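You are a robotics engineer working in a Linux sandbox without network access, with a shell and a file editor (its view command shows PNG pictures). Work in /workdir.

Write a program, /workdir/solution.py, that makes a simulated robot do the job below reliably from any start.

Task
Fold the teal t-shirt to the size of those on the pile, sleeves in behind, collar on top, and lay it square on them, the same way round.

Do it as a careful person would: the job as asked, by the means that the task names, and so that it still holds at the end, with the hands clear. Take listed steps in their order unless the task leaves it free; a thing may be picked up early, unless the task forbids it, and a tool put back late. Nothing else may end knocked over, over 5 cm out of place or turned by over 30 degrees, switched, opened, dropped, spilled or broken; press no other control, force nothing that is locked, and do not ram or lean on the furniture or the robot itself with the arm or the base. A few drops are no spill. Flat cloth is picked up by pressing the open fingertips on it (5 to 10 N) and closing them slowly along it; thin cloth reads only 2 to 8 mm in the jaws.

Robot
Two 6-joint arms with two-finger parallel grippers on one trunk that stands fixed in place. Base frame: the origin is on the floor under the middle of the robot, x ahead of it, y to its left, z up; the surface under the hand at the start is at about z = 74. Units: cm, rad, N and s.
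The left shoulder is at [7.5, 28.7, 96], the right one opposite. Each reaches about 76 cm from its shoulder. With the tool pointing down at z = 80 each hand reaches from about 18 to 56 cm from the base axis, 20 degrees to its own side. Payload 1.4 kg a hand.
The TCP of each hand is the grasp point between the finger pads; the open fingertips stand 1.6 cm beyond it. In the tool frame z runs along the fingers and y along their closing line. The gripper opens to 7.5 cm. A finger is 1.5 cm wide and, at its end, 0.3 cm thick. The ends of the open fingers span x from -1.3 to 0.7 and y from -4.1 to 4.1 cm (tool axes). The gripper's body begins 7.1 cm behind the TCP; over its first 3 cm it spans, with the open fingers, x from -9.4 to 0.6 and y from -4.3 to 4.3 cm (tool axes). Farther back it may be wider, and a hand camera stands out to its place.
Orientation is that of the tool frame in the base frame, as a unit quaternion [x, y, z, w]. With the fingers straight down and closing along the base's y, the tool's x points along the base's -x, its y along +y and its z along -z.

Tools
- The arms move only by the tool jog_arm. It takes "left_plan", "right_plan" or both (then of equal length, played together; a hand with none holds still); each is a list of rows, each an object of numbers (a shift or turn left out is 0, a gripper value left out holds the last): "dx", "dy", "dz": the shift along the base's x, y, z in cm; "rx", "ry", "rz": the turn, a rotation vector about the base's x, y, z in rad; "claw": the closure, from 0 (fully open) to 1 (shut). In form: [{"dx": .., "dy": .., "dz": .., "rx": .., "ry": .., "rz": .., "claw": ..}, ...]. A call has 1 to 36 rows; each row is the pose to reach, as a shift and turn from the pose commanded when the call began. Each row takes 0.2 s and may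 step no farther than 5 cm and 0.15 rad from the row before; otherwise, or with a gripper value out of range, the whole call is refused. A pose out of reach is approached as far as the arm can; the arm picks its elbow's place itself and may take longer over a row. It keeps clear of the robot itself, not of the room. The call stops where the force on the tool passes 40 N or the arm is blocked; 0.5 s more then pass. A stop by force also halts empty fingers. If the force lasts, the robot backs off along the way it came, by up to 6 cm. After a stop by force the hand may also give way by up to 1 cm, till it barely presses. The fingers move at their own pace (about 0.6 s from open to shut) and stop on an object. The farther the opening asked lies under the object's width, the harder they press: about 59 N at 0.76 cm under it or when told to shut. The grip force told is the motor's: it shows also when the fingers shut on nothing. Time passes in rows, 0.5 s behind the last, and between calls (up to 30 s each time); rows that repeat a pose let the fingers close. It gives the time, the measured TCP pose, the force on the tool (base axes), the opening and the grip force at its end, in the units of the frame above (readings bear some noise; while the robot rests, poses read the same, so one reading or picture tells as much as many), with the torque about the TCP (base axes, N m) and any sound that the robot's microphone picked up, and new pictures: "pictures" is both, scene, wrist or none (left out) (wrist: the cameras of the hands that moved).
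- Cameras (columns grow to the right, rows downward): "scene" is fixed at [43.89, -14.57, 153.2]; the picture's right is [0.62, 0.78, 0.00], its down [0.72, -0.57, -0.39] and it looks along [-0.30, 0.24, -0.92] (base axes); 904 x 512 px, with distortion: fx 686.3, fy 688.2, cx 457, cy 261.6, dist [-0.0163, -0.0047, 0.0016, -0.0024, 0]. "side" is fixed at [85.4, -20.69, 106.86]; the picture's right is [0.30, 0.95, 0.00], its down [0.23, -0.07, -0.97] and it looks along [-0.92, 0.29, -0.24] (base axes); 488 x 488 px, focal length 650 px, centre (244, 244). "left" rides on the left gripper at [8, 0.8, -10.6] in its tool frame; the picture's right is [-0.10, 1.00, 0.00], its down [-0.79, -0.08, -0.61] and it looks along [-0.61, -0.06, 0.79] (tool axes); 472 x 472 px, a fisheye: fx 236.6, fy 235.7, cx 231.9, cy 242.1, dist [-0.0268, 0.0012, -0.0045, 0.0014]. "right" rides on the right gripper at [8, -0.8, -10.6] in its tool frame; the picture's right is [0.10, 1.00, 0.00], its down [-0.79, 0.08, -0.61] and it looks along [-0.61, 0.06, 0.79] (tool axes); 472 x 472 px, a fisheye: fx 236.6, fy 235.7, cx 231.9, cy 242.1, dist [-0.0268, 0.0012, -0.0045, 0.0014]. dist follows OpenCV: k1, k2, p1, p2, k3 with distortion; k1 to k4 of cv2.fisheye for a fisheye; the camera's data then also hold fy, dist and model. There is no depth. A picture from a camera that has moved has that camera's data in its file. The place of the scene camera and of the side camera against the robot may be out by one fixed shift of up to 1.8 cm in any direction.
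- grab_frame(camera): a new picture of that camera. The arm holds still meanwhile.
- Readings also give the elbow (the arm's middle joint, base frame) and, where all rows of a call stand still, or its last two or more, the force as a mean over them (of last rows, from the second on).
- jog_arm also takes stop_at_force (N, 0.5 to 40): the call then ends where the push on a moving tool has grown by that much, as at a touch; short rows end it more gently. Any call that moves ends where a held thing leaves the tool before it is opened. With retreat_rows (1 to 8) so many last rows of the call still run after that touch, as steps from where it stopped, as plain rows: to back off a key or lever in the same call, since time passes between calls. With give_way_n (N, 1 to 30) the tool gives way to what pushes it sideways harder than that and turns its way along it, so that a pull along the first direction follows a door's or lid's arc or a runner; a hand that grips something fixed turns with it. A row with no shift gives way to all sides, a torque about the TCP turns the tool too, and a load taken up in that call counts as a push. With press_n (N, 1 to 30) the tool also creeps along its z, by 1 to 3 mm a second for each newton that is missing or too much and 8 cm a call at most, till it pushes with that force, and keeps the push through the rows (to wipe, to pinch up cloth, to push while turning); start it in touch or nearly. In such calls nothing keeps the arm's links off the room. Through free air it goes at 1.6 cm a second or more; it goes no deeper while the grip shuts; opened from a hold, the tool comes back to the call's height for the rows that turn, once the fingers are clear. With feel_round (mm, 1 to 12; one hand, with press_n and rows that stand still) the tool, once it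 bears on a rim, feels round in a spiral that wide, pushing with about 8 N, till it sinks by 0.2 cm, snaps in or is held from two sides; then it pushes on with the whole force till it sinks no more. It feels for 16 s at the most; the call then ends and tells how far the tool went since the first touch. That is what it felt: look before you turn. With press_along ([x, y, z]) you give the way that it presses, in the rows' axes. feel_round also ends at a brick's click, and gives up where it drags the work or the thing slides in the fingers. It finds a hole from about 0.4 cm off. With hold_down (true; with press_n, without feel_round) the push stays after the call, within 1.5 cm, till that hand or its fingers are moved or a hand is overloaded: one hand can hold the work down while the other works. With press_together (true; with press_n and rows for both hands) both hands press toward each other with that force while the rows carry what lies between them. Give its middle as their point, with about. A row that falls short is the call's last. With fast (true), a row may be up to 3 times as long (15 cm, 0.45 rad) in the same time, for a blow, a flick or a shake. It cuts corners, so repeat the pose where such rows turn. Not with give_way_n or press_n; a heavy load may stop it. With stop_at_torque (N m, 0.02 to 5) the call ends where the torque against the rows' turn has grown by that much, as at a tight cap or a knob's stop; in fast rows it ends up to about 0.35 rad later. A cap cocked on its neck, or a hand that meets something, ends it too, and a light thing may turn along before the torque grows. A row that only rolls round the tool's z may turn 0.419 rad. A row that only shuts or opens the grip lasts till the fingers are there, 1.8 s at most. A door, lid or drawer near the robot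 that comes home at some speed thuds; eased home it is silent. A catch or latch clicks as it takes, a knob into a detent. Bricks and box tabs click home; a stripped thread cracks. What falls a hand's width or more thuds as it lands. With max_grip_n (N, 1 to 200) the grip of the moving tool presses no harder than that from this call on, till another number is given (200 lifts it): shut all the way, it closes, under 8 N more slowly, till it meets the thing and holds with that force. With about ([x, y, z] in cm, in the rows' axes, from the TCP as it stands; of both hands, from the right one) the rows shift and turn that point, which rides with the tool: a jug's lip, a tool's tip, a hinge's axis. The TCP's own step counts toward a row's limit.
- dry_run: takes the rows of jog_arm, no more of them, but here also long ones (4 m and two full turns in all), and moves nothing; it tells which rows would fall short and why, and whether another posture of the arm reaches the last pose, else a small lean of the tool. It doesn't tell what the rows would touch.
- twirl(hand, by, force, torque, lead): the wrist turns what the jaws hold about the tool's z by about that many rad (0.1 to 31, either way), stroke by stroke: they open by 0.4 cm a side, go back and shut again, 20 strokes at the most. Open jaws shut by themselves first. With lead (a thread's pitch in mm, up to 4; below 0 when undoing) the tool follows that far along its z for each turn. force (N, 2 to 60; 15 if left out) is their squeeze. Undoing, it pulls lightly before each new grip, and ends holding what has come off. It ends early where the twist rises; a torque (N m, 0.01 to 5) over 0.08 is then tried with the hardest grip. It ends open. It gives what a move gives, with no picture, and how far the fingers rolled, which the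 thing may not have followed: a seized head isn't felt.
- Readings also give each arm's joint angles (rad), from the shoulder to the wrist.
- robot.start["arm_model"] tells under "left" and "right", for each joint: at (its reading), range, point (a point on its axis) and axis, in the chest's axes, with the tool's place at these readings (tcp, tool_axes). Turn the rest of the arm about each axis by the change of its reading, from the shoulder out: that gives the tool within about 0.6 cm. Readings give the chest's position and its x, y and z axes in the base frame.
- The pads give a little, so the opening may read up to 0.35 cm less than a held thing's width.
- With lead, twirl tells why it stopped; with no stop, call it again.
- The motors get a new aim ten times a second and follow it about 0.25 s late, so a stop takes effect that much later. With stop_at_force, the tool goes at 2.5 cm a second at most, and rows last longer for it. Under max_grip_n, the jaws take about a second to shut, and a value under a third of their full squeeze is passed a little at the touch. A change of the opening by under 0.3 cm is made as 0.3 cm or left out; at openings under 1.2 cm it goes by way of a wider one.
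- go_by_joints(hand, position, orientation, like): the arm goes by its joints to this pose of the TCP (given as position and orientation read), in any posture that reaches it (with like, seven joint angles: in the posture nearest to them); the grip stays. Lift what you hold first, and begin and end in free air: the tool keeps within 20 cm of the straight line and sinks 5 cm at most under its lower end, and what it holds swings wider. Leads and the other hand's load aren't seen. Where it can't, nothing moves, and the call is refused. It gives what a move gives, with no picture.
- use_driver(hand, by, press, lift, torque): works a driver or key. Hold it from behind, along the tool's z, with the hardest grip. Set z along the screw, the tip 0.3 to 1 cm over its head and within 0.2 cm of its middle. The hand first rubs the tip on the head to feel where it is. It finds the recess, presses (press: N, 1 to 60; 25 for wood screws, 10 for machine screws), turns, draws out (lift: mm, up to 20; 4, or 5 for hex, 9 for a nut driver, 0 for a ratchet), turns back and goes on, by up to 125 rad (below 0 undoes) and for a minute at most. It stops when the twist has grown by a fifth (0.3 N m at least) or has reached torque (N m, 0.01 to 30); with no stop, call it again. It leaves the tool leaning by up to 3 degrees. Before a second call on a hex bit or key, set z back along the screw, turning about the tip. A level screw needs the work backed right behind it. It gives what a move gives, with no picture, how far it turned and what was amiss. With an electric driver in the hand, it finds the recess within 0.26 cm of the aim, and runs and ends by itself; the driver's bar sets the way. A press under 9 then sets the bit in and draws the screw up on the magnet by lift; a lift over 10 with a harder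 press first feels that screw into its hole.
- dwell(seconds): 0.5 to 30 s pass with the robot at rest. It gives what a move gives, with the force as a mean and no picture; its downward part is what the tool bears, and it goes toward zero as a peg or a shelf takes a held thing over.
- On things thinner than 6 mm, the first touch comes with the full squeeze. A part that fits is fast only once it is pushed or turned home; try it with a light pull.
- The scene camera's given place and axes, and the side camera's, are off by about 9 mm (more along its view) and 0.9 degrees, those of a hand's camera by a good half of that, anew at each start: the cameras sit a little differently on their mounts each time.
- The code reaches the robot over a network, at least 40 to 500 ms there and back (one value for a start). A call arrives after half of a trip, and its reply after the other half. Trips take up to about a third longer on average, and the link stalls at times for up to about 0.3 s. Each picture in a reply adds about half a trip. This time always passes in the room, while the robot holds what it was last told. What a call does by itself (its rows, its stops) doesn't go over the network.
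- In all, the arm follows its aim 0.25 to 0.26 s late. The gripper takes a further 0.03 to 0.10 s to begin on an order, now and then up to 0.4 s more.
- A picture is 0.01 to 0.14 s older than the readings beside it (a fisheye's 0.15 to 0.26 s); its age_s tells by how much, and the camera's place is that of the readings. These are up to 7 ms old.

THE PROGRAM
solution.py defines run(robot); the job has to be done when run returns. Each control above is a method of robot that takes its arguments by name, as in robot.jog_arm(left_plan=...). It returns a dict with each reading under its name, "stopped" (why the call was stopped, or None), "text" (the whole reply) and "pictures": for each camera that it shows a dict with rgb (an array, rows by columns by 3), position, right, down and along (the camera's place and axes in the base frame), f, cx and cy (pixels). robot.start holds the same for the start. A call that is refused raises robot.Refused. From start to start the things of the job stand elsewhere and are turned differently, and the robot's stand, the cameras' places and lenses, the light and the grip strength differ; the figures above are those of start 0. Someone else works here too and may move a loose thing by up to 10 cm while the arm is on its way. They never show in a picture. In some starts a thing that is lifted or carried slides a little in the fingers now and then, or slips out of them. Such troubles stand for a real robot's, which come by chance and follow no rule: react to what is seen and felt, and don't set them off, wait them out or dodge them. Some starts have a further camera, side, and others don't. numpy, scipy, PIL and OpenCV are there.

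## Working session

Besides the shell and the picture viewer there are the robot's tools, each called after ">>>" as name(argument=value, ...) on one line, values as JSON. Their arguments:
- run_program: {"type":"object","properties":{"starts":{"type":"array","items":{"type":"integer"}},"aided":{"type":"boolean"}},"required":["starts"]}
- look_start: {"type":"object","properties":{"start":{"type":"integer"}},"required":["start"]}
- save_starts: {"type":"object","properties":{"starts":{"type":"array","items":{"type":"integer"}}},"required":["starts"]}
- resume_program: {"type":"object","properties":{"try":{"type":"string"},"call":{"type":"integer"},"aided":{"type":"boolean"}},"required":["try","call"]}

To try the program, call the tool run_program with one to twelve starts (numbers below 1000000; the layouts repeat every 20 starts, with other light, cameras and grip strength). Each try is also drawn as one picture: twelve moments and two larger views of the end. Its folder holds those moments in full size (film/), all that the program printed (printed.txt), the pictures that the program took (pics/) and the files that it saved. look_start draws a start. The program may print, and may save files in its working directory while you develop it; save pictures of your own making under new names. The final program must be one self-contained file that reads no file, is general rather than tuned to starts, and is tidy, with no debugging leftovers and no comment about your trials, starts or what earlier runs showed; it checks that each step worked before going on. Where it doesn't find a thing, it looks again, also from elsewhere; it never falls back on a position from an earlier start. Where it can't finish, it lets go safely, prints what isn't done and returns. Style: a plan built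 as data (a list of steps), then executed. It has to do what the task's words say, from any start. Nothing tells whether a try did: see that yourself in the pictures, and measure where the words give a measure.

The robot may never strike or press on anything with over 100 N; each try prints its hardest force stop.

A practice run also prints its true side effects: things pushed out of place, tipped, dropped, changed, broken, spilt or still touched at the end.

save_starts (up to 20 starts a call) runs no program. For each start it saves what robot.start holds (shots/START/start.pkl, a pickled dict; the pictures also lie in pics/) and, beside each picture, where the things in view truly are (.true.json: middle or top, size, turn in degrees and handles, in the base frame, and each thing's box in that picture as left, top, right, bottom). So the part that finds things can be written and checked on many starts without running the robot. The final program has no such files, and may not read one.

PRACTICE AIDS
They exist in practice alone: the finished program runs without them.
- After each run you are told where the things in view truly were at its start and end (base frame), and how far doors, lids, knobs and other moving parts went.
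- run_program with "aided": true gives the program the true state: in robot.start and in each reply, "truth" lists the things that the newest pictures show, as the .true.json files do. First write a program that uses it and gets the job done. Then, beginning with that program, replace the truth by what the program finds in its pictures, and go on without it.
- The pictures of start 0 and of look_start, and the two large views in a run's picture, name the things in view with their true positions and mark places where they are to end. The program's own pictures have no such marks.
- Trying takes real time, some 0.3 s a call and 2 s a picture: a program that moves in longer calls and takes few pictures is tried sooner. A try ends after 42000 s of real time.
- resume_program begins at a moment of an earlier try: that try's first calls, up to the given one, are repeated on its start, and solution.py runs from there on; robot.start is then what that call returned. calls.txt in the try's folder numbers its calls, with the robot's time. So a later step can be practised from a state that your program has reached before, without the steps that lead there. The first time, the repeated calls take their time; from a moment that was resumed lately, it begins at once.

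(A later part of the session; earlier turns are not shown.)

View /workdir/view/d.jpg

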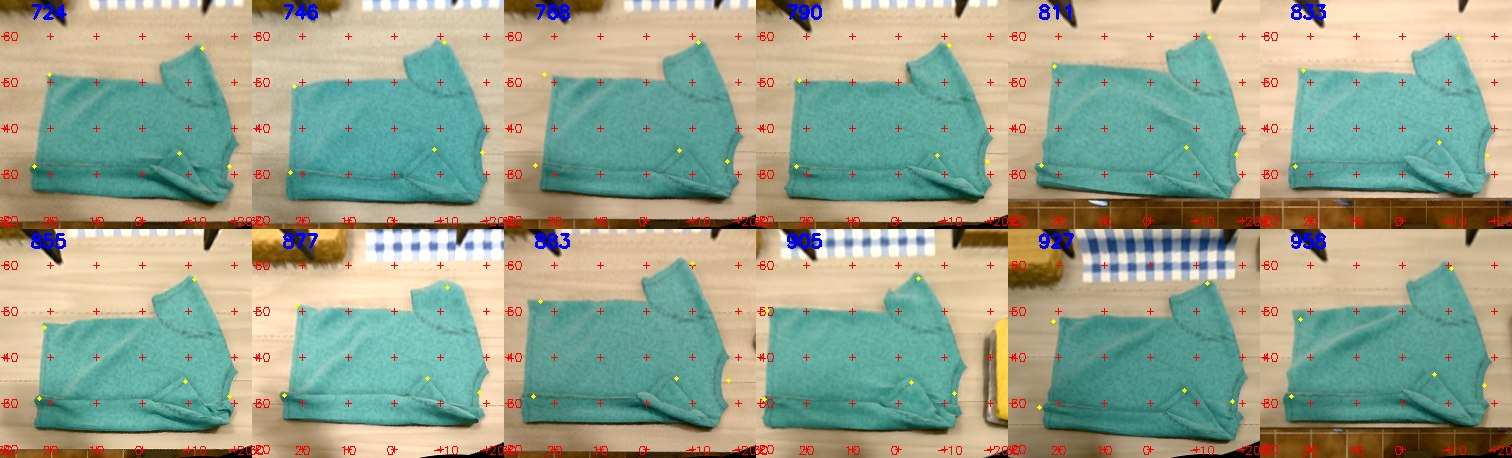

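```bash
cd /workdir; ls; ls src dev runs | head -100; wc -l src/* dev/*.py; cat src/a_head.py src/b_view.py src/c_arm.py
```

```text
__pycache__
dev
pics
runs
shots
solution.py
src
start0
view
dev:
build.sh
e1.py
e2.py
e3.py
e4.py
e5.py
e6.py
fake.py
final.py
fit1.py
fit2.py
geo.py
harness.py
kin.py
lg.sh
lib.py
load.py
looks.py
manh.py
maps.py
mont.py
notes.py
o1.py
o2.py
ov.py
r1.py
spy.py
t1.py
t10.py
t2.py
t3.py
t4.py
t5.py
t6.py
t7.py
t8.py
t9.py
tile.py
u1.py
u2.py
u3.py
u4.py
u5.py
u6.py
variants.py
w1.py
w2.py
w3.py
w4.py
w5.py

runs:
002_start1
003_start18
004_start16
004_start18
005_start118
005_start138
005_start158
005_start178
005_start18
005_start198
005_start218
005_start238
005_start38
005_start58
005_start78
005_start98
006_start0
006_start1
006_start2
006_start3
006_start4
006_start5
006_start6
006_start7
007_start244
007_start260
007_start281
007_start303
007_start326
007_start348
007_start369
007_start390
007_start411
007_start433
007_start455
007_start477
008_start0
008_start1
008_start2
008_start3
009_start480
009_start501
009_start522
009_start543
009_start565
009_start587
009_start609
    46 src/a_head.py
   142 src/b_view.py
   203 src/c_arm.py
   130 src/d_shape.py
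   243 src/e_job.py
    15 dev/e1.py
    18 dev/e2.py
    88 dev/e3.py
    37 dev/e4.py
    19 dev/e5.py
    22 dev/e6.py
    57 dev/fake.py
    18 dev/final.py
    18 dev/fit1.py
    26 dev/fit2.py
    35 dev/geo.py
    63 dev/harness.py
    43 dev/kin.py
    93 dev/lib.py
    22 dev/load.py
    13 dev/looks.py
    57 dev/manh.py
    13 dev/maps.py
    20 dev/mont.py
     6 dev/notes.py
    10 dev/o1.py
     8 dev/o2.py
    13 dev/ov.py
    19 dev/r1.py
    15 dev/spy.py
    11 dev/t1.py
    14 dev/t10.py
    27 dev/t2.py
    31 dev/t3.py
    19 dev/t4.py
    29 dev/t5.py
    23 dev/t6.py
    17 dev/t7.py
    22 dev/t8.py
    47 dev/t9.py
     9 dev/tile.py
    16 dev/u1.py
    17 dev/u2.py
     9 dev/u3.py
    15 dev/u4.py
    17 dev/u5.py
    17 dev/u6.py
    24 dev/variants.py
    15 dev/w1.py
     9 dev/w2.py
     8 dev/w3.py
    10 dev/w4.py
     7 dev/w5.py
  1925 total
"""Fold the teal t-shirt and lay it on the pile.

Lengths are in cm in the robot's base frame, angles in degrees unless noted.
"""
from typing import NamedTuple

import cv2
import numpy as np
from scipy.optimize import least_squares
from scipy.spatial import cKDTree
from scipy.spatial.transform import Rotation

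HANDS = ("left", "right")
TABLE = 74.0                # height of the table top
OPEN = 7.5                  # widest opening of a gripper
TIP = 1.6                   # the fingertips stand this far beyond the TCP


class Trouble(Exception):
    """A step did not work."""


def unit(vector):
    return np.asarray(vector, float) / np.linalg.norm(vector)


def at(xy, z):
    return np.array([xy[0], xy[1], z], float)


def bearing(vector):
    return float(np.degrees(np.arctan2(vector[1], vector[0])))


def toward(angle):
    return np.array([np.cos(np.radians(angle)), np.sin(np.radians(angle))])


def turn_matrix(vector):
    return cv2.Rodrigues(np.asarray(vector, float))[0]


def turn_vector(matrix):
    return Rotation.from_matrix(matrix).as_rotvec()


# ------------------------------------------------------------------ cameras

MAP_ORIGIN = np.array([8.0, -66.0])     # the table as a picture from above:
MAP_SIZE = (300, 460)                   # columns run along x, rows along y
MAP_SCALE = 4.0                         # pixels per cm
MAP_XY = MAP_ORIGIN + np.stack(np.meshgrid(*map(np.arange, MAP_SIZE)), -1) / MAP_SCALE


def tealness(rgb):
    """Over 1 on the teal shirt."""
    red, green, blue = np.moveaxis(rgb.astype(np.float32), -1, 0)
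    return np.where(blue < 1.35 * green + 5, (green - red) / (green + red + 30) / 0.085, 0)


def yellowness(rgb):
    """Over 1 on the top shirt of the pile, but not on its print."""
    red, green, blue = np.moveaxis(rgb.astype(np.float32), -1, 0)
    return np.where((red > 0.9 * green) & (green > 0.64 * red), (green - blue) / (green + blue + 40) / 0.22, 0)


class View:
    """A picture of a hand's fisheye camera, with the tool's pose as it was read."""

    def __init__(self, picture, tcp, tool, opening):
        self.rgb = np.asarray(picture["rgb"])
        self.focal = np.array([picture["f"], picture.get("fy", picture["f"])])
        self.centre = np.array([picture["cx"], picture["cy"]])
        self.dist = np.asarray(picture["dist"], float)
        self.axes = np.array([picture[name] for name in ("right", "down", "along")], float)
        self.place = np.array(picture["position"], float)
        self.tcp, self.tool, self.opening = tcp, tool, opening
        self.edges, self.lengths = self.room_edges()

    def stretch(self, angle):
        return 1 + sum(k * angle ** (2 * i + 2) for i, k in enumerate(self.dist[:4]))

    def pixels(self, points):
        local = (points - self.place) @ self.axes.T
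        radius = np.hypot(local[..., 0], local[..., 1]) + 1e-9
        angle = np.minimum(np.arctan2(radius, local[..., 2]), 1.4)
        return self.centre + self.focal * local[..., :2] * (angle * self.stretch(angle) / radius)[..., None]

    def rays(self, pixels):
        flat = (pixels - self.centre) / self.focal
        radius = np.linalg.norm(flat, axis=-1, keepdims=True) + 1e-9
        angle = radius
        for _ in range(5):
            angle = radius / self.stretch(angle)
        return np.concatenate([flat / radius * np.sin(angle), np.cos(angle)], -1) @ self.axes

    def clear(self, rays, margin=0.35):
        """Which rays lie in the picture's circle and pass by the hand's own gripper."""
        local, eye = rays @ self.tool, (self.place - self.tcp) @ self.tool
        reach = eye[0] / np.maximum(-local[..., 0], 1e-3)
        side, depth = np.abs(eye[1] + reach * local[..., 1]), eye[2] + reach * local[..., 2]
        shut = (OPEN - self.opening) / 2
        outer = np.interp(depth, [-9.0, -8.8, -6.5, -4.8, -0.5, 2.3], [1.8, 4.2, 6.6, 6.6, 4.9, 4.2])
        inner = np.interp(depth, [-5.9, -5.7, 0.0, 2.3], [-9.0, 2.5, 3.4, 3.9])
        hidden = ((depth < 2.3 + margin) & (side > inner - shut - margin)
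                  & (side < outer - shut * (depth > -6.5) + margin))
        return ~hidden & (rays @ self.axes[2] > np.cos(1.06))

    def fingertip(self, guess):
        """The pixel of the dark finger's point near a guessed pixel."""
        column, row = np.round(guess).astype(int)
        patch = cv2.GaussianBlur(self.rgb[row - 26:row + 40, column - 26:column + 27, 1], (0, 0), 0.6)
        patch = cv2.resize(patch, None, fx=3, fy=3, interpolation=cv2.INTER_CUBIC).astype(float)
        dark, light = np.percentile(patch[-30:], 15), np.percentile(patch[:90], 30)
        count, labels = cv2.connectedComponents((patch <= dark + 0.4 * abs(light - dark)).astype(np.uint8))
        rows, columns = np.nonzero(labels == 1 + np.bincount(labels[-1], minlength=count)[1:].argmax())
        point = [columns[rows < rows.min() + 6].mean(), rows.min()]
        return np.array([column - 26, row - 26]) + (np.array(point) - 1) / 3

    def mount(self):
        """The camera's place in the tool frame, from where it sees the open fingertips; or None."""
        half = self.opening / 2 + 0.15
        tips = self.tcp + np.array([[0.65, -half, TIP], [0.65, half, TIP]]) @ self.tool.T
        rays = self.rays(np.array([self.fingertip(guess) for guess in self.pixels(tips)]))
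        across = [np.eye(3) - np.outer(ray, ray) for ray in rays]
        place = np.linalg.solve(across[0] + across[1], across[0] @ tips[0] + across[1] @ tips[1])
        if np.linalg.norm(across[0] @ (tips[0] - place)) > 0.09 or np.linalg.norm(place - self.place) > 2.2:
            return None
        return (place - self.tcp) @ self.tool

    def room_edges(self):
        """Rays to both ends of the straight edges that belong to neither gripper nor shirts."""
        grey = cv2.GaussianBlur(cv2.cvtColor(self.rgb, cv2.COLOR_RGB2GRAY).astype(np.float32), (0, 0), 0.9)
        found = cv2.createLineSegmentDetector(cv2.LSD_REFINE_STD, 1.0).detect(np.uint8(np.sqrt(grey * 255)))[0]
        ends = np.zeros((0, 2, 2)) if found is None else found.reshape(-1, 2, 2).astype(float)
        length = np.linalg.norm(ends[:, 0] - ends[:, 1], axis=1)
        middle = ends.mean(1)
        cloth = cv2.dilate(np.uint8(tealness(cv2.blur(self.rgb, (5, 5))) > 2), np.ones((15, 15)))
        column, row = np.clip(middle.astype(int), 0, np.array(grey.shape[::-1]) - 1).T
        keep = (length > 9) & self.clear(self.rays(middle), 1.2) & (cloth[row, column] == 0)
        return self.rays(ends[keep]), length[keep]

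    def tilt(self, guess, spread):
        """The turn (a rotation vector) that makes the room's edges run along the base's axes.

        It is sought within about `spread` degrees of the guess. Also gives how well it is known.
        """
        normals = np.cross(self.edges[:, 0], self.edges[:, 1])
        normals /= np.linalg.norm(normals, axis=1, keepdims=True)
        middles = self.edges.sum(1) / np.linalg.norm(self.edges.sum(1), axis=1, keepdims=True)
        lever = np.sqrt(np.maximum(1 - middles ** 2, 0.05))
        noise = (np.radians(0.25) + 0.25 / self.lengths)[:, None]
        prior = np.radians(spread) ** -2

        steps = np.radians(spread) * np.linspace(-2.1, 2.1, 13)
        trials = np.stack(np.meshgrid(steps, steps, steps), -1).reshape(-1, 3)
        miss = np.abs(normals @ Rotation.from_rotvec(guess + trials).as_matrix().transpose(0, 2, 1)) / lever
        votes = np.exp(-(miss.min(2) / (noise[:, 0] + np.radians(0.8))) ** 2) @ self.lengths
        turn = guess + trials[np.argmax((votes + 1) * (1 - 0.02 * prior * (trials ** 2).sum(1)))]

        for slack in np.radians([1.0, 0.7, 0.5, 0.3, 0.15, 0, 0, 0]):
            turned = normals @ turn_matrix(turn).T
            miss = turned / lever
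            weight = (noise + slack) ** -2 / (1 + (miss / (1.5 * (noise + slack))) ** 2) ** 2
            weight *= np.abs(miss) == np.abs(miss).min(1, keepdims=True)
            hessian, slope = prior * np.eye(3), prior * (turn - guess)
            for axis in range(3):
                rate = np.cross(turned, np.eye(3)[axis]) / lever[:, [axis]]
                hessian += (rate * weight[:, [axis]]).T @ rate
                slope += rate.T @ (weight[:, axis] * miss[:, axis])
            turn = turn - np.linalg.solve(hessian, slope)
        return turn, np.sqrt(np.diag(np.linalg.inv(hessian)))

    def put_right(self, turn, mount):
        """Turn the tool's pose as read, and set the camera on its true mount."""
        self.tool, self.axes = turn_matrix(turn) @ self.tool, self.axes @ turn_matrix(turn).T
        self.place = self.tcp + self.tool @ mount

    def from_above(self, height):
        """The map's colours as if all lay at this height, and which of its pixels are in sight."""
        points = np.dstack([MAP_XY, np.full(MAP_XY.shape[:2], height)])
        pixels = self.pixels(points).astype(np.float32)
        rays = (points - self.place) / np.linalg.norm(points - self.place, axis=-1, keepdims=True)
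        inside = (pixels > 1).all(-1) & (pixels < np.array(self.rgb.shape[1::-1]) - 2).all(-1)
        colours = cv2.remap(self.rgb, pixels[..., 0], pixels[..., 1], cv2.INTER_LINEAR)
        return colours, inside & self.clear(rays)


# ------------------------------------------------------------------ arms

class Goal(NamedTuple):
    """Where the point between the fingertips is to be, and what the hand does there."""
    tip: np.ndarray
    tool: np.ndarray
    opening: float
    push: float = 0.0       # N, downward

    def moved(self, shift, **changes):
        return self._replace(tip=self.tip + shift, **changes)


def pointing(yaw, lean=0.0, heading=None):
    """The tool's axes. At yaw 0 the fingers close along y; they lean out toward the heading."""
    hinge = at(toward((yaw if heading is None else heading) - 90), 0)
    return turn_matrix(np.radians(lean) * hinge) @ turn_matrix([0, 0, np.radians(yaw)]) @ np.diag([-1.0, 1, -1])


def between(first, second, part):
    turn = turn_matrix(part * turn_vector(second.tool @ first.tool.T))
    return Goal(first.tip + part * (second.tip - first.tip), turn @ first.tool,
                second.opening, first.push + part * (second.push - first.push))


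class Arm:
    """One arm: its kinematics, its joints' friction and what its camera tells of its readings' errors."""

    JOINTS = [0, 1, 3, 4, 5, 6]
    LAG_UP = np.array([0.005, 0.021, 0.014, 0.027, 0.019, 0.02])     # rad that a joint trails its aim
    LAG_DOWN = np.array([0.005, 0.030, 0.021, 0.027, 0.019, 0.02])
    STIFFNESS = np.array([8000, 8000, 8000, 1000, 1000, 1000])       # N cm / rad
    BENT = 1.05                                                      # rad; a straighter elbow is not accurate
    OFF_JOINTS = [0, 3, 4, 5]                                        # whose readings may be off
    ERROR_SPREAD = np.radians([0.4, 3.0, 1.5, 2.5, 0.5, 0.5])        # of these, and of the camera's tilt

    def __init__(self, name, start):
        self.name = name
        model = {key: np.array(value, float) for key, value in start["arm_model"][name].items()}
        chest, axes = np.array(start["chest position"], float), np.array(start["chest axes"], float)
        self.zero, self.limits = model["at"][self.JOINTS], model["range"][self.JOINTS] + [0.012, -0.012]
        self.limits[2, 0] = 0.36                                     # never a straight elbow
        self.points = chest + model["point"][self.JOINTS] @ axes
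        self.axes = np.array([unit(axis) for axis in model["axis"][self.JOINTS] @ axes])
        self.home = chest + model["tcp"] @ axes, Rotation.from_matrix((model["tool_axes"] @ axes).T).as_matrix()
        self.mounts, self.tilts, self.errors = [], [], np.zeros(6)
        self.ahead = self.solve(Goal(at(self.points[0] + [30, 0, 0], TABLE + 10), pointing(0), 0), self.zero)[0]
        self.read(start)
        self.rest()

    def read(self, reply):
        self.tcp = np.array(reply[self.name + "_position"], float)
        self.tool = Rotation.from_quat(reply[self.name + "_orientation"]).as_matrix()
        self.opening = float(reply[self.name + "_grip_width"])
        self.joints = np.array(reply[self.name + "_joint angles"], float)[self.JOINTS]

    def rest(self):
        """Take it that the arm aims at where it stands."""
        self.aim, self.lag = (self.tcp, self.tool), np.zeros(6)
        self.goal = Goal(*self.truly(self.joints)[:2], 0.0 if self.opening < 1 else self.opening)

    def forward(self, joints):
        """The TCP, the tool's axes, and how both go with each joint."""
        turn, shift, points, axes = np.eye(3), np.zeros(3), [], []
        for point, axis, angle in zip(self.points, self.axes, joints - self.zero):
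            points.append(turn @ point + shift)
            axes.append(turn @ axis)
            turn = turn @ turn_matrix(axis * angle)
            shift = points[-1] - turn @ point
        tcp = turn @ self.home[0] + shift
        return tcp, turn @ self.home[1], np.cross(axes, tcp - points).T, np.array(axes).T

    def truly(self, joints):
        """As forward, but for the fingertips and with the error of the tool's turn put right."""
        tcp, tool, moves, turns = self.forward(joints)
        tool = turn_matrix(turns[:, self.OFF_JOINTS] @ self.errors[:4]) @ tool
        return tcp + TIP * tool[:, 2], tool, moves, turns

    def solve(self, goal, joints):
        """The joint readings at which the hand is truly at the goal, and by how many cm and degrees it misses."""
        low, high = self.limits[:, 0] + self.LAG_DOWN, self.limits[:, 1] - self.LAG_UP
        for _ in range(40):
            tip, tool, moves, turns = self.truly(joints)
            miss = np.r_[goal.tip - tip, 5 * turn_vector(goal.tool @ tool.T)]
            rates = np.vstack([moves, 5 * turns])
            step = np.linalg.solve(rates.T @ rates + 0.3 * np.eye(6), rates.T @ miss)
            rates[:, ((joints <= low) & (step < 0)) | ((joints >= high) & (step > 0))] = 0
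            step = np.linalg.solve(rates.T @ rates + 0.3 * np.eye(6), rates.T @ miss)
            joints = np.clip(joints + step * min(1, 0.3 / (np.abs(step).max() + 1e-9)), low, high)
            if np.abs(step).max() < 3e-4:
                break
        return joints, np.linalg.norm(miss[:3]), np.degrees(np.linalg.norm(miss[3:]) / 5)

    def upright(self, tip, yaw, opening, lean=0):
        """A goal with level fingertips, turned and leaning no more than it takes to reach the place."""
        out = bearing(tip - self.points[0])
        way = np.sign((out - yaw + 180) % 360 - 180)
        for more, turn in sorted(((more, turn) for more in range(0, 41 - lean, 4) for turn in range(0, 41, 10)),
                                 key=lambda pair: pair[0] + 0.8 * pair[1]):
            goal = Goal(tip, pointing(yaw + way * turn, lean + more), opening)
            joints, miss, twist = self.solve(goal, self.ahead)
            if miss < 0.2 and twist < 1.5 and joints[2] > self.BENT:
                return goal
        raise Trouble(f"the {self.name} hand cannot reach {np.round(tip)}")

    def aims(self, goals):
        """The poses to command, so that the soft, sticking joints bring the hand through these goals."""
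        joints = moved = self.joints
        result = []
        for goal in goals:
            joints = self.solve(goal, joints)[0]
            going = np.abs(joints - moved) > 0.003
            self.lag = np.where(going, np.where(joints > moved, self.LAG_UP, -self.LAG_DOWN), self.lag)
            moved = np.where(going, joints, moved)
            press = -goal.push * self.forward(joints)[2][2] / self.STIFFNESS
            result.append(self.forward(np.clip(joints + self.lag + press, *self.limits.T))[:2])
        return result

    def view(self, picture):
        """The picture with its true pose; it also improves what is known of the arm's errors."""
        view = View(picture, self.tcp, self.tool, self.opening)
        mount = view.mount() if self.opening > 3 else None
        if mount is not None:
            self.mounts.append(mount)
        _, tool, _, turns = self.forward(self.joints)
        rates = np.c_[turns[:, self.OFF_JOINTS], tool[:, :2]]
        self.tilts.append((rates, *view.tilt(np.zeros(3), 3.5)))
        design, seen, doubt = (np.concatenate(part) for part in zip(*self.tilts))
        doubt = np.radians(0.3) + 2 * doubt
        for tolerance in (99, 3, 1.5, 1.5):
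            weight = doubt ** -2 / (1 + ((design @ self.errors - seen) / (tolerance * doubt)) ** 2)
            self.errors = np.linalg.solve((design.T * weight) @ design + np.diag(self.ERROR_SPREAD ** -2),
                                          (design.T * weight) @ seen)
        mount = np.median(self.mounts, 0) if self.mounts else (view.place - view.tcp) @ view.tool
        view.put_right(view.tilt(rates @ self.errors, 0.3)[0], mount)
        return view


class Hands:
    """Moves both arms along paths of goals."""

    def __init__(self, robot):
        self.robot = robot
        self.arms = {name: Arm(name, robot.start) for name in HANDS}

    def __getitem__(self, name):
        return self.arms[name]

    def move(self, paths, step=3.5, wait=0, **options):
        """Go through the goals of each path, the hands in step, by about `step` cm a row."""
        fine = {name: [] for name in paths}
        last = {name: self[name].goal for name in paths}
        for goals in zip(*paths.values()):
            count = max(max(np.linalg.norm(goal.tip - last[name].tip) / step,
                            np.linalg.norm(turn_vector(goal.tool @ last[name].tool.T)) / 0.115, 1)
                        for name, goal in zip(paths, goals))
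            count = int(np.ceil(count - 0.05))
            for name, goal in zip(paths, goals):
                fine[name] += [between(last[name], goal, (i + 1) / count) for i in range(count)]
                last[name] = goal
        rows = self.rows({name: goals + goals[-1:] * wait for name, goals in fine.items()})
        for first in range(0, len(rows), 36):
            self.jog(rows[first:first + 36], options)
        for name in paths:
            self[name].goal = last[name]

    def rows(self, paths):
        """Rows of (TCP, tool, opening) for each hand, with no step longer than the robot takes."""
        last, rows = {name: self[name].aim for name in paths}, []
        for index, aims in enumerate(zip(*[self[name].aims(goals) for name, goals in paths.items()])):
            steps = {name: (tcp - last[name][0], turn_vector(tool @ last[name][1].T))
                     for name, (tcp, tool) in zip(paths, aims)}
            count = 1 + int(max(max(np.linalg.norm(shift) / 4.95, np.linalg.norm(turn) / 0.147)
                                for shift, turn in steps.values()))
            for part in np.arange(1, count + 1) / count:
                rows.append({name: (last[name][0] + part * shift, turn_matrix(part * turn) @ last[name][1],
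                                    paths[name][index].opening) for name, (shift, turn) in steps.items()})
            last = dict(zip(paths, aims))
        return rows

    def jog(self, rows, options):
        plans = {}
        for name in rows[0]:
            tcp, tool = self[name].aim
            plans[name + "_plan"] = [
                dict(zip(("dx", "dy", "dz", "rx", "ry", "rz", "claw"), map(float, (
                    *(row[name][0] - tcp), *turn_vector(row[name][1] @ tool.T),
                    np.clip(1 - row[name][2] / OPEN, 0, 1))))) for row in rows]
        reply = self.robot.jog_arm(**plans, **options)
        for arm in self.arms.values():
            arm.read(reply)
        cut_short = reply["stopped"] or next((line for line in reply["text"].splitlines() if "approached as far" in line), None)
        for name in rows[0]:
            self[name].aim = rows[-1][name][:2]
            if cut_short:
                self[name].rest()
        if cut_short:
            raise Trouble("a move was cut short: " + cut_short)

    def view(self, name):
        return self[name].view(self.robot.grab_frame(camera=name)["pictures"][name])
```

```bash
cd /workdir; cat src/d_shape.py
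```

```text
# ------------------------------------------------------------------ shapes

class Frame(NamedTuple):
    """Flat coordinates on a garment: s runs along the angle, t to the right of it."""
    origin: np.ndarray
    angle: float

    def axes(self):
        return np.array([toward(self.angle), toward(self.angle - 90)])

    def point(self, s, t):
        return self.origin + np.array([s, t]) @ self.axes()

    def local(self, points):
        return (points - self.origin) @ self.axes().T


class Outline:
    """A patch on the map."""

    def __init__(self, contour, seen):
        self.mask = cv2.drawContours(np.zeros(seen.shape, np.uint8), [contour], 0, 1, -1) > 0
        self.points = MAP_ORIGIN + contour[:, 0] / MAP_SCALE
        self.area = self.mask.sum() / MAP_SCALE ** 2
        self.centre = MAP_XY[self.mask].mean(0)
        cut_off = cv2.dilate(np.uint8(~seen), np.ones((5, 5)), borderValue=1)[contour[:, 0, 1], contour[:, 0, 0]] > 0
        self.hidden = cut_off.mean()
        self.edge = self.points[~cut_off]

    @classmethod
    def all_of(cls, mask, seen):
        """The patches of the mask, the largest first."""
        mask = cv2.morphologyEx(np.uint8(mask & seen), cv2.MORPH_OPEN, np.ones((3, 3)))
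        contours = cv2.findContours(mask, cv2.RETR_EXTERNAL, cv2.CHAIN_APPROX_NONE)[0]
        return [cls(contour, seen) for contour in sorted(contours, key=cv2.contourArea, reverse=True)
                if cv2.contourArea(contour) > 20 * MAP_SCALE ** 2]

    def hull_sides(self):
        """The straight sides of the convex hull, as pairs of ends, anticlockwise."""
        hull = cv2.approxPolyDP(cv2.convexHull(np.float32(self.points)), 0.45, True)[:, 0].astype(float)
        return list(zip(hull, np.roll(hull, -1, 0)))

    def box(self, angle):
        """The rectangle of the outline, turned about by the angle: its middle as a frame, its length and width."""
        best = None
        for trial in angle + np.arange(-44, 45, 1.0):
            local = Frame(self.centre, trial).local(self.points)
            low, high = np.percentile(local, [4, 96], axis=0)
            misfit = np.minimum(np.abs(np.c_[local - low, local - high]).min(1), 1.5).mean()
            if best is None or misfit < best[0]:
                best = misfit, Frame(Frame(self.centre, trial).point(*(low + high) / 2), trial), *(high - low)
        return best[1:]


def corner(local, s, t):
    """The point that lies farthest in the direction (s, t)."""
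    return local[np.argmax(local @ [s, t])]


def fit_line(points, angle):
    """A frame along the line through most of the points, pointing about along the angle."""
    dx, dy, x, y = cv2.fitLine(np.float32(points), cv2.DIST_HUBER, 0.2, 0.01, 0.01)[:, 0]
    return Frame(np.array([x, y], float), angle + (bearing([dx, dy]) - angle + 90) % 180 - 90)


def collar_tips(outline, angle):
    """The collar's two points, at the end of the outline that faces away from the angle."""
    def fitness(side):
        return np.dot(side[1] - side[0], toward(angle - 90)) * np.cos(np.radians(
            min(90, 3 * abs((bearing(side[1] - side[0]) - angle + 270) % 360 - 180))))
    return max(outline.hull_sides(), key=fitness)


def free_depth(colours, seen, shirt):
    """From which x to which x the table is clear in front of the robot."""
    colours = cv2.blur(colours, (3, 3)).astype(float) + 4
    tint, light = np.log(colours[..., 0] / colours[..., 2]), colours[..., 1]
    near = cv2.dilate(np.uint8(shirt.mask), np.ones((9, 9))) > 0
    ring = (cv2.dilate(np.uint8(shirt.mask), np.ones((33, 33))) > 0) & ~near & seen
    bare = (np.abs(tint - np.median(tint[ring]) - 0.1) < 0.42) & (light > 0.3 * np.median(light[ring]))
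    band = seen & (np.abs(MAP_XY[..., 1]) < 17)
    taken = ((~bare & ~near & band).sum(0) > 0.3 * band.sum(0)) | (band.sum(0) < 40)
    xs = MAP_XY[0, :, 0]
    return (xs[taken & (xs < shirt.centre[0])].max(initial=xs[0]),
            xs[taken & (xs > shirt.centre[0])].min(initial=xs[-1]))


def find_shirt(colours, seen):
    patches = Outline.all_of(tealness(colours) > 1, seen)
    return patches[0] if patches and patches[0].area > 150 else None


def find_pile(colours, seen):
    """The yellow patch that is a rectangle and bears a print."""
    for patch in Outline.all_of(yellowness(colours) > 1, seen):
        if 250 < patch.area < 500 and patch.area > 0.85 * np.prod(cv2.minAreaRect(np.float32(patch.points))[1]):
            if print_on(patch, colours) is not None:
                return patch
    return None


def print_on(patch, colours):
    """The middle of the orange print on a yellow patch, or None."""
    redness = (colours[..., 0] + 1.0) / (colours[..., 1] + 1.0)
    spots = Outline.all_of(patch.mask & (redness > 1.13 * np.median(redness[patch.mask])), patch.mask)
    return spots[0].centre if spots else None


def slip_of(view, outline, spot, height):
    """By how much a hand above the spot is truly off from where it is taken to be, against the outline.

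    Also gives the share of the edges near the spot that do not agree with the outline.
    """
    colours, seen = view.from_above(height)
    edge = np.concatenate([patch.edge for patch in Outline.all_of(tealness(colours) > 1, seen)] + [np.zeros((0, 2))])
    edge = edge[np.linalg.norm(edge - spot, axis=1) < 16][::2]
    if len(edge) < 15:
        return np.zeros(3), 1.0
    known, rays = cKDTree(outline.points), (edge - view.place[:2]) / (view.place[2] - height)
    weights = np.exp(-(np.linalg.norm(edge - spot, axis=1) / 12) ** 2)

    def gaps(slip):
        return known.query(edge + slip[:2] + rays * slip[2])[0]

    trials = [np.array([x, y, 0.0]) for x in range(-5, 6) for y in range(-5, 6)]
    guess = min(trials, key=lambda slip: np.minimum(gaps(slip), 1.5) @ weights + 0.2 * np.linalg.norm(slip))
    slip = least_squares(lambda slip: np.r_[weights * gaps(slip), slip * [0.15, 0.15, 0.5]], guess + 0.05,
                         loss="soft_l1", f_scale=0.25, diff_step=None, x_scale=1.0).x
    return slip, float((gaps(slip) > 1.0) @ weights / weights.sum())
```

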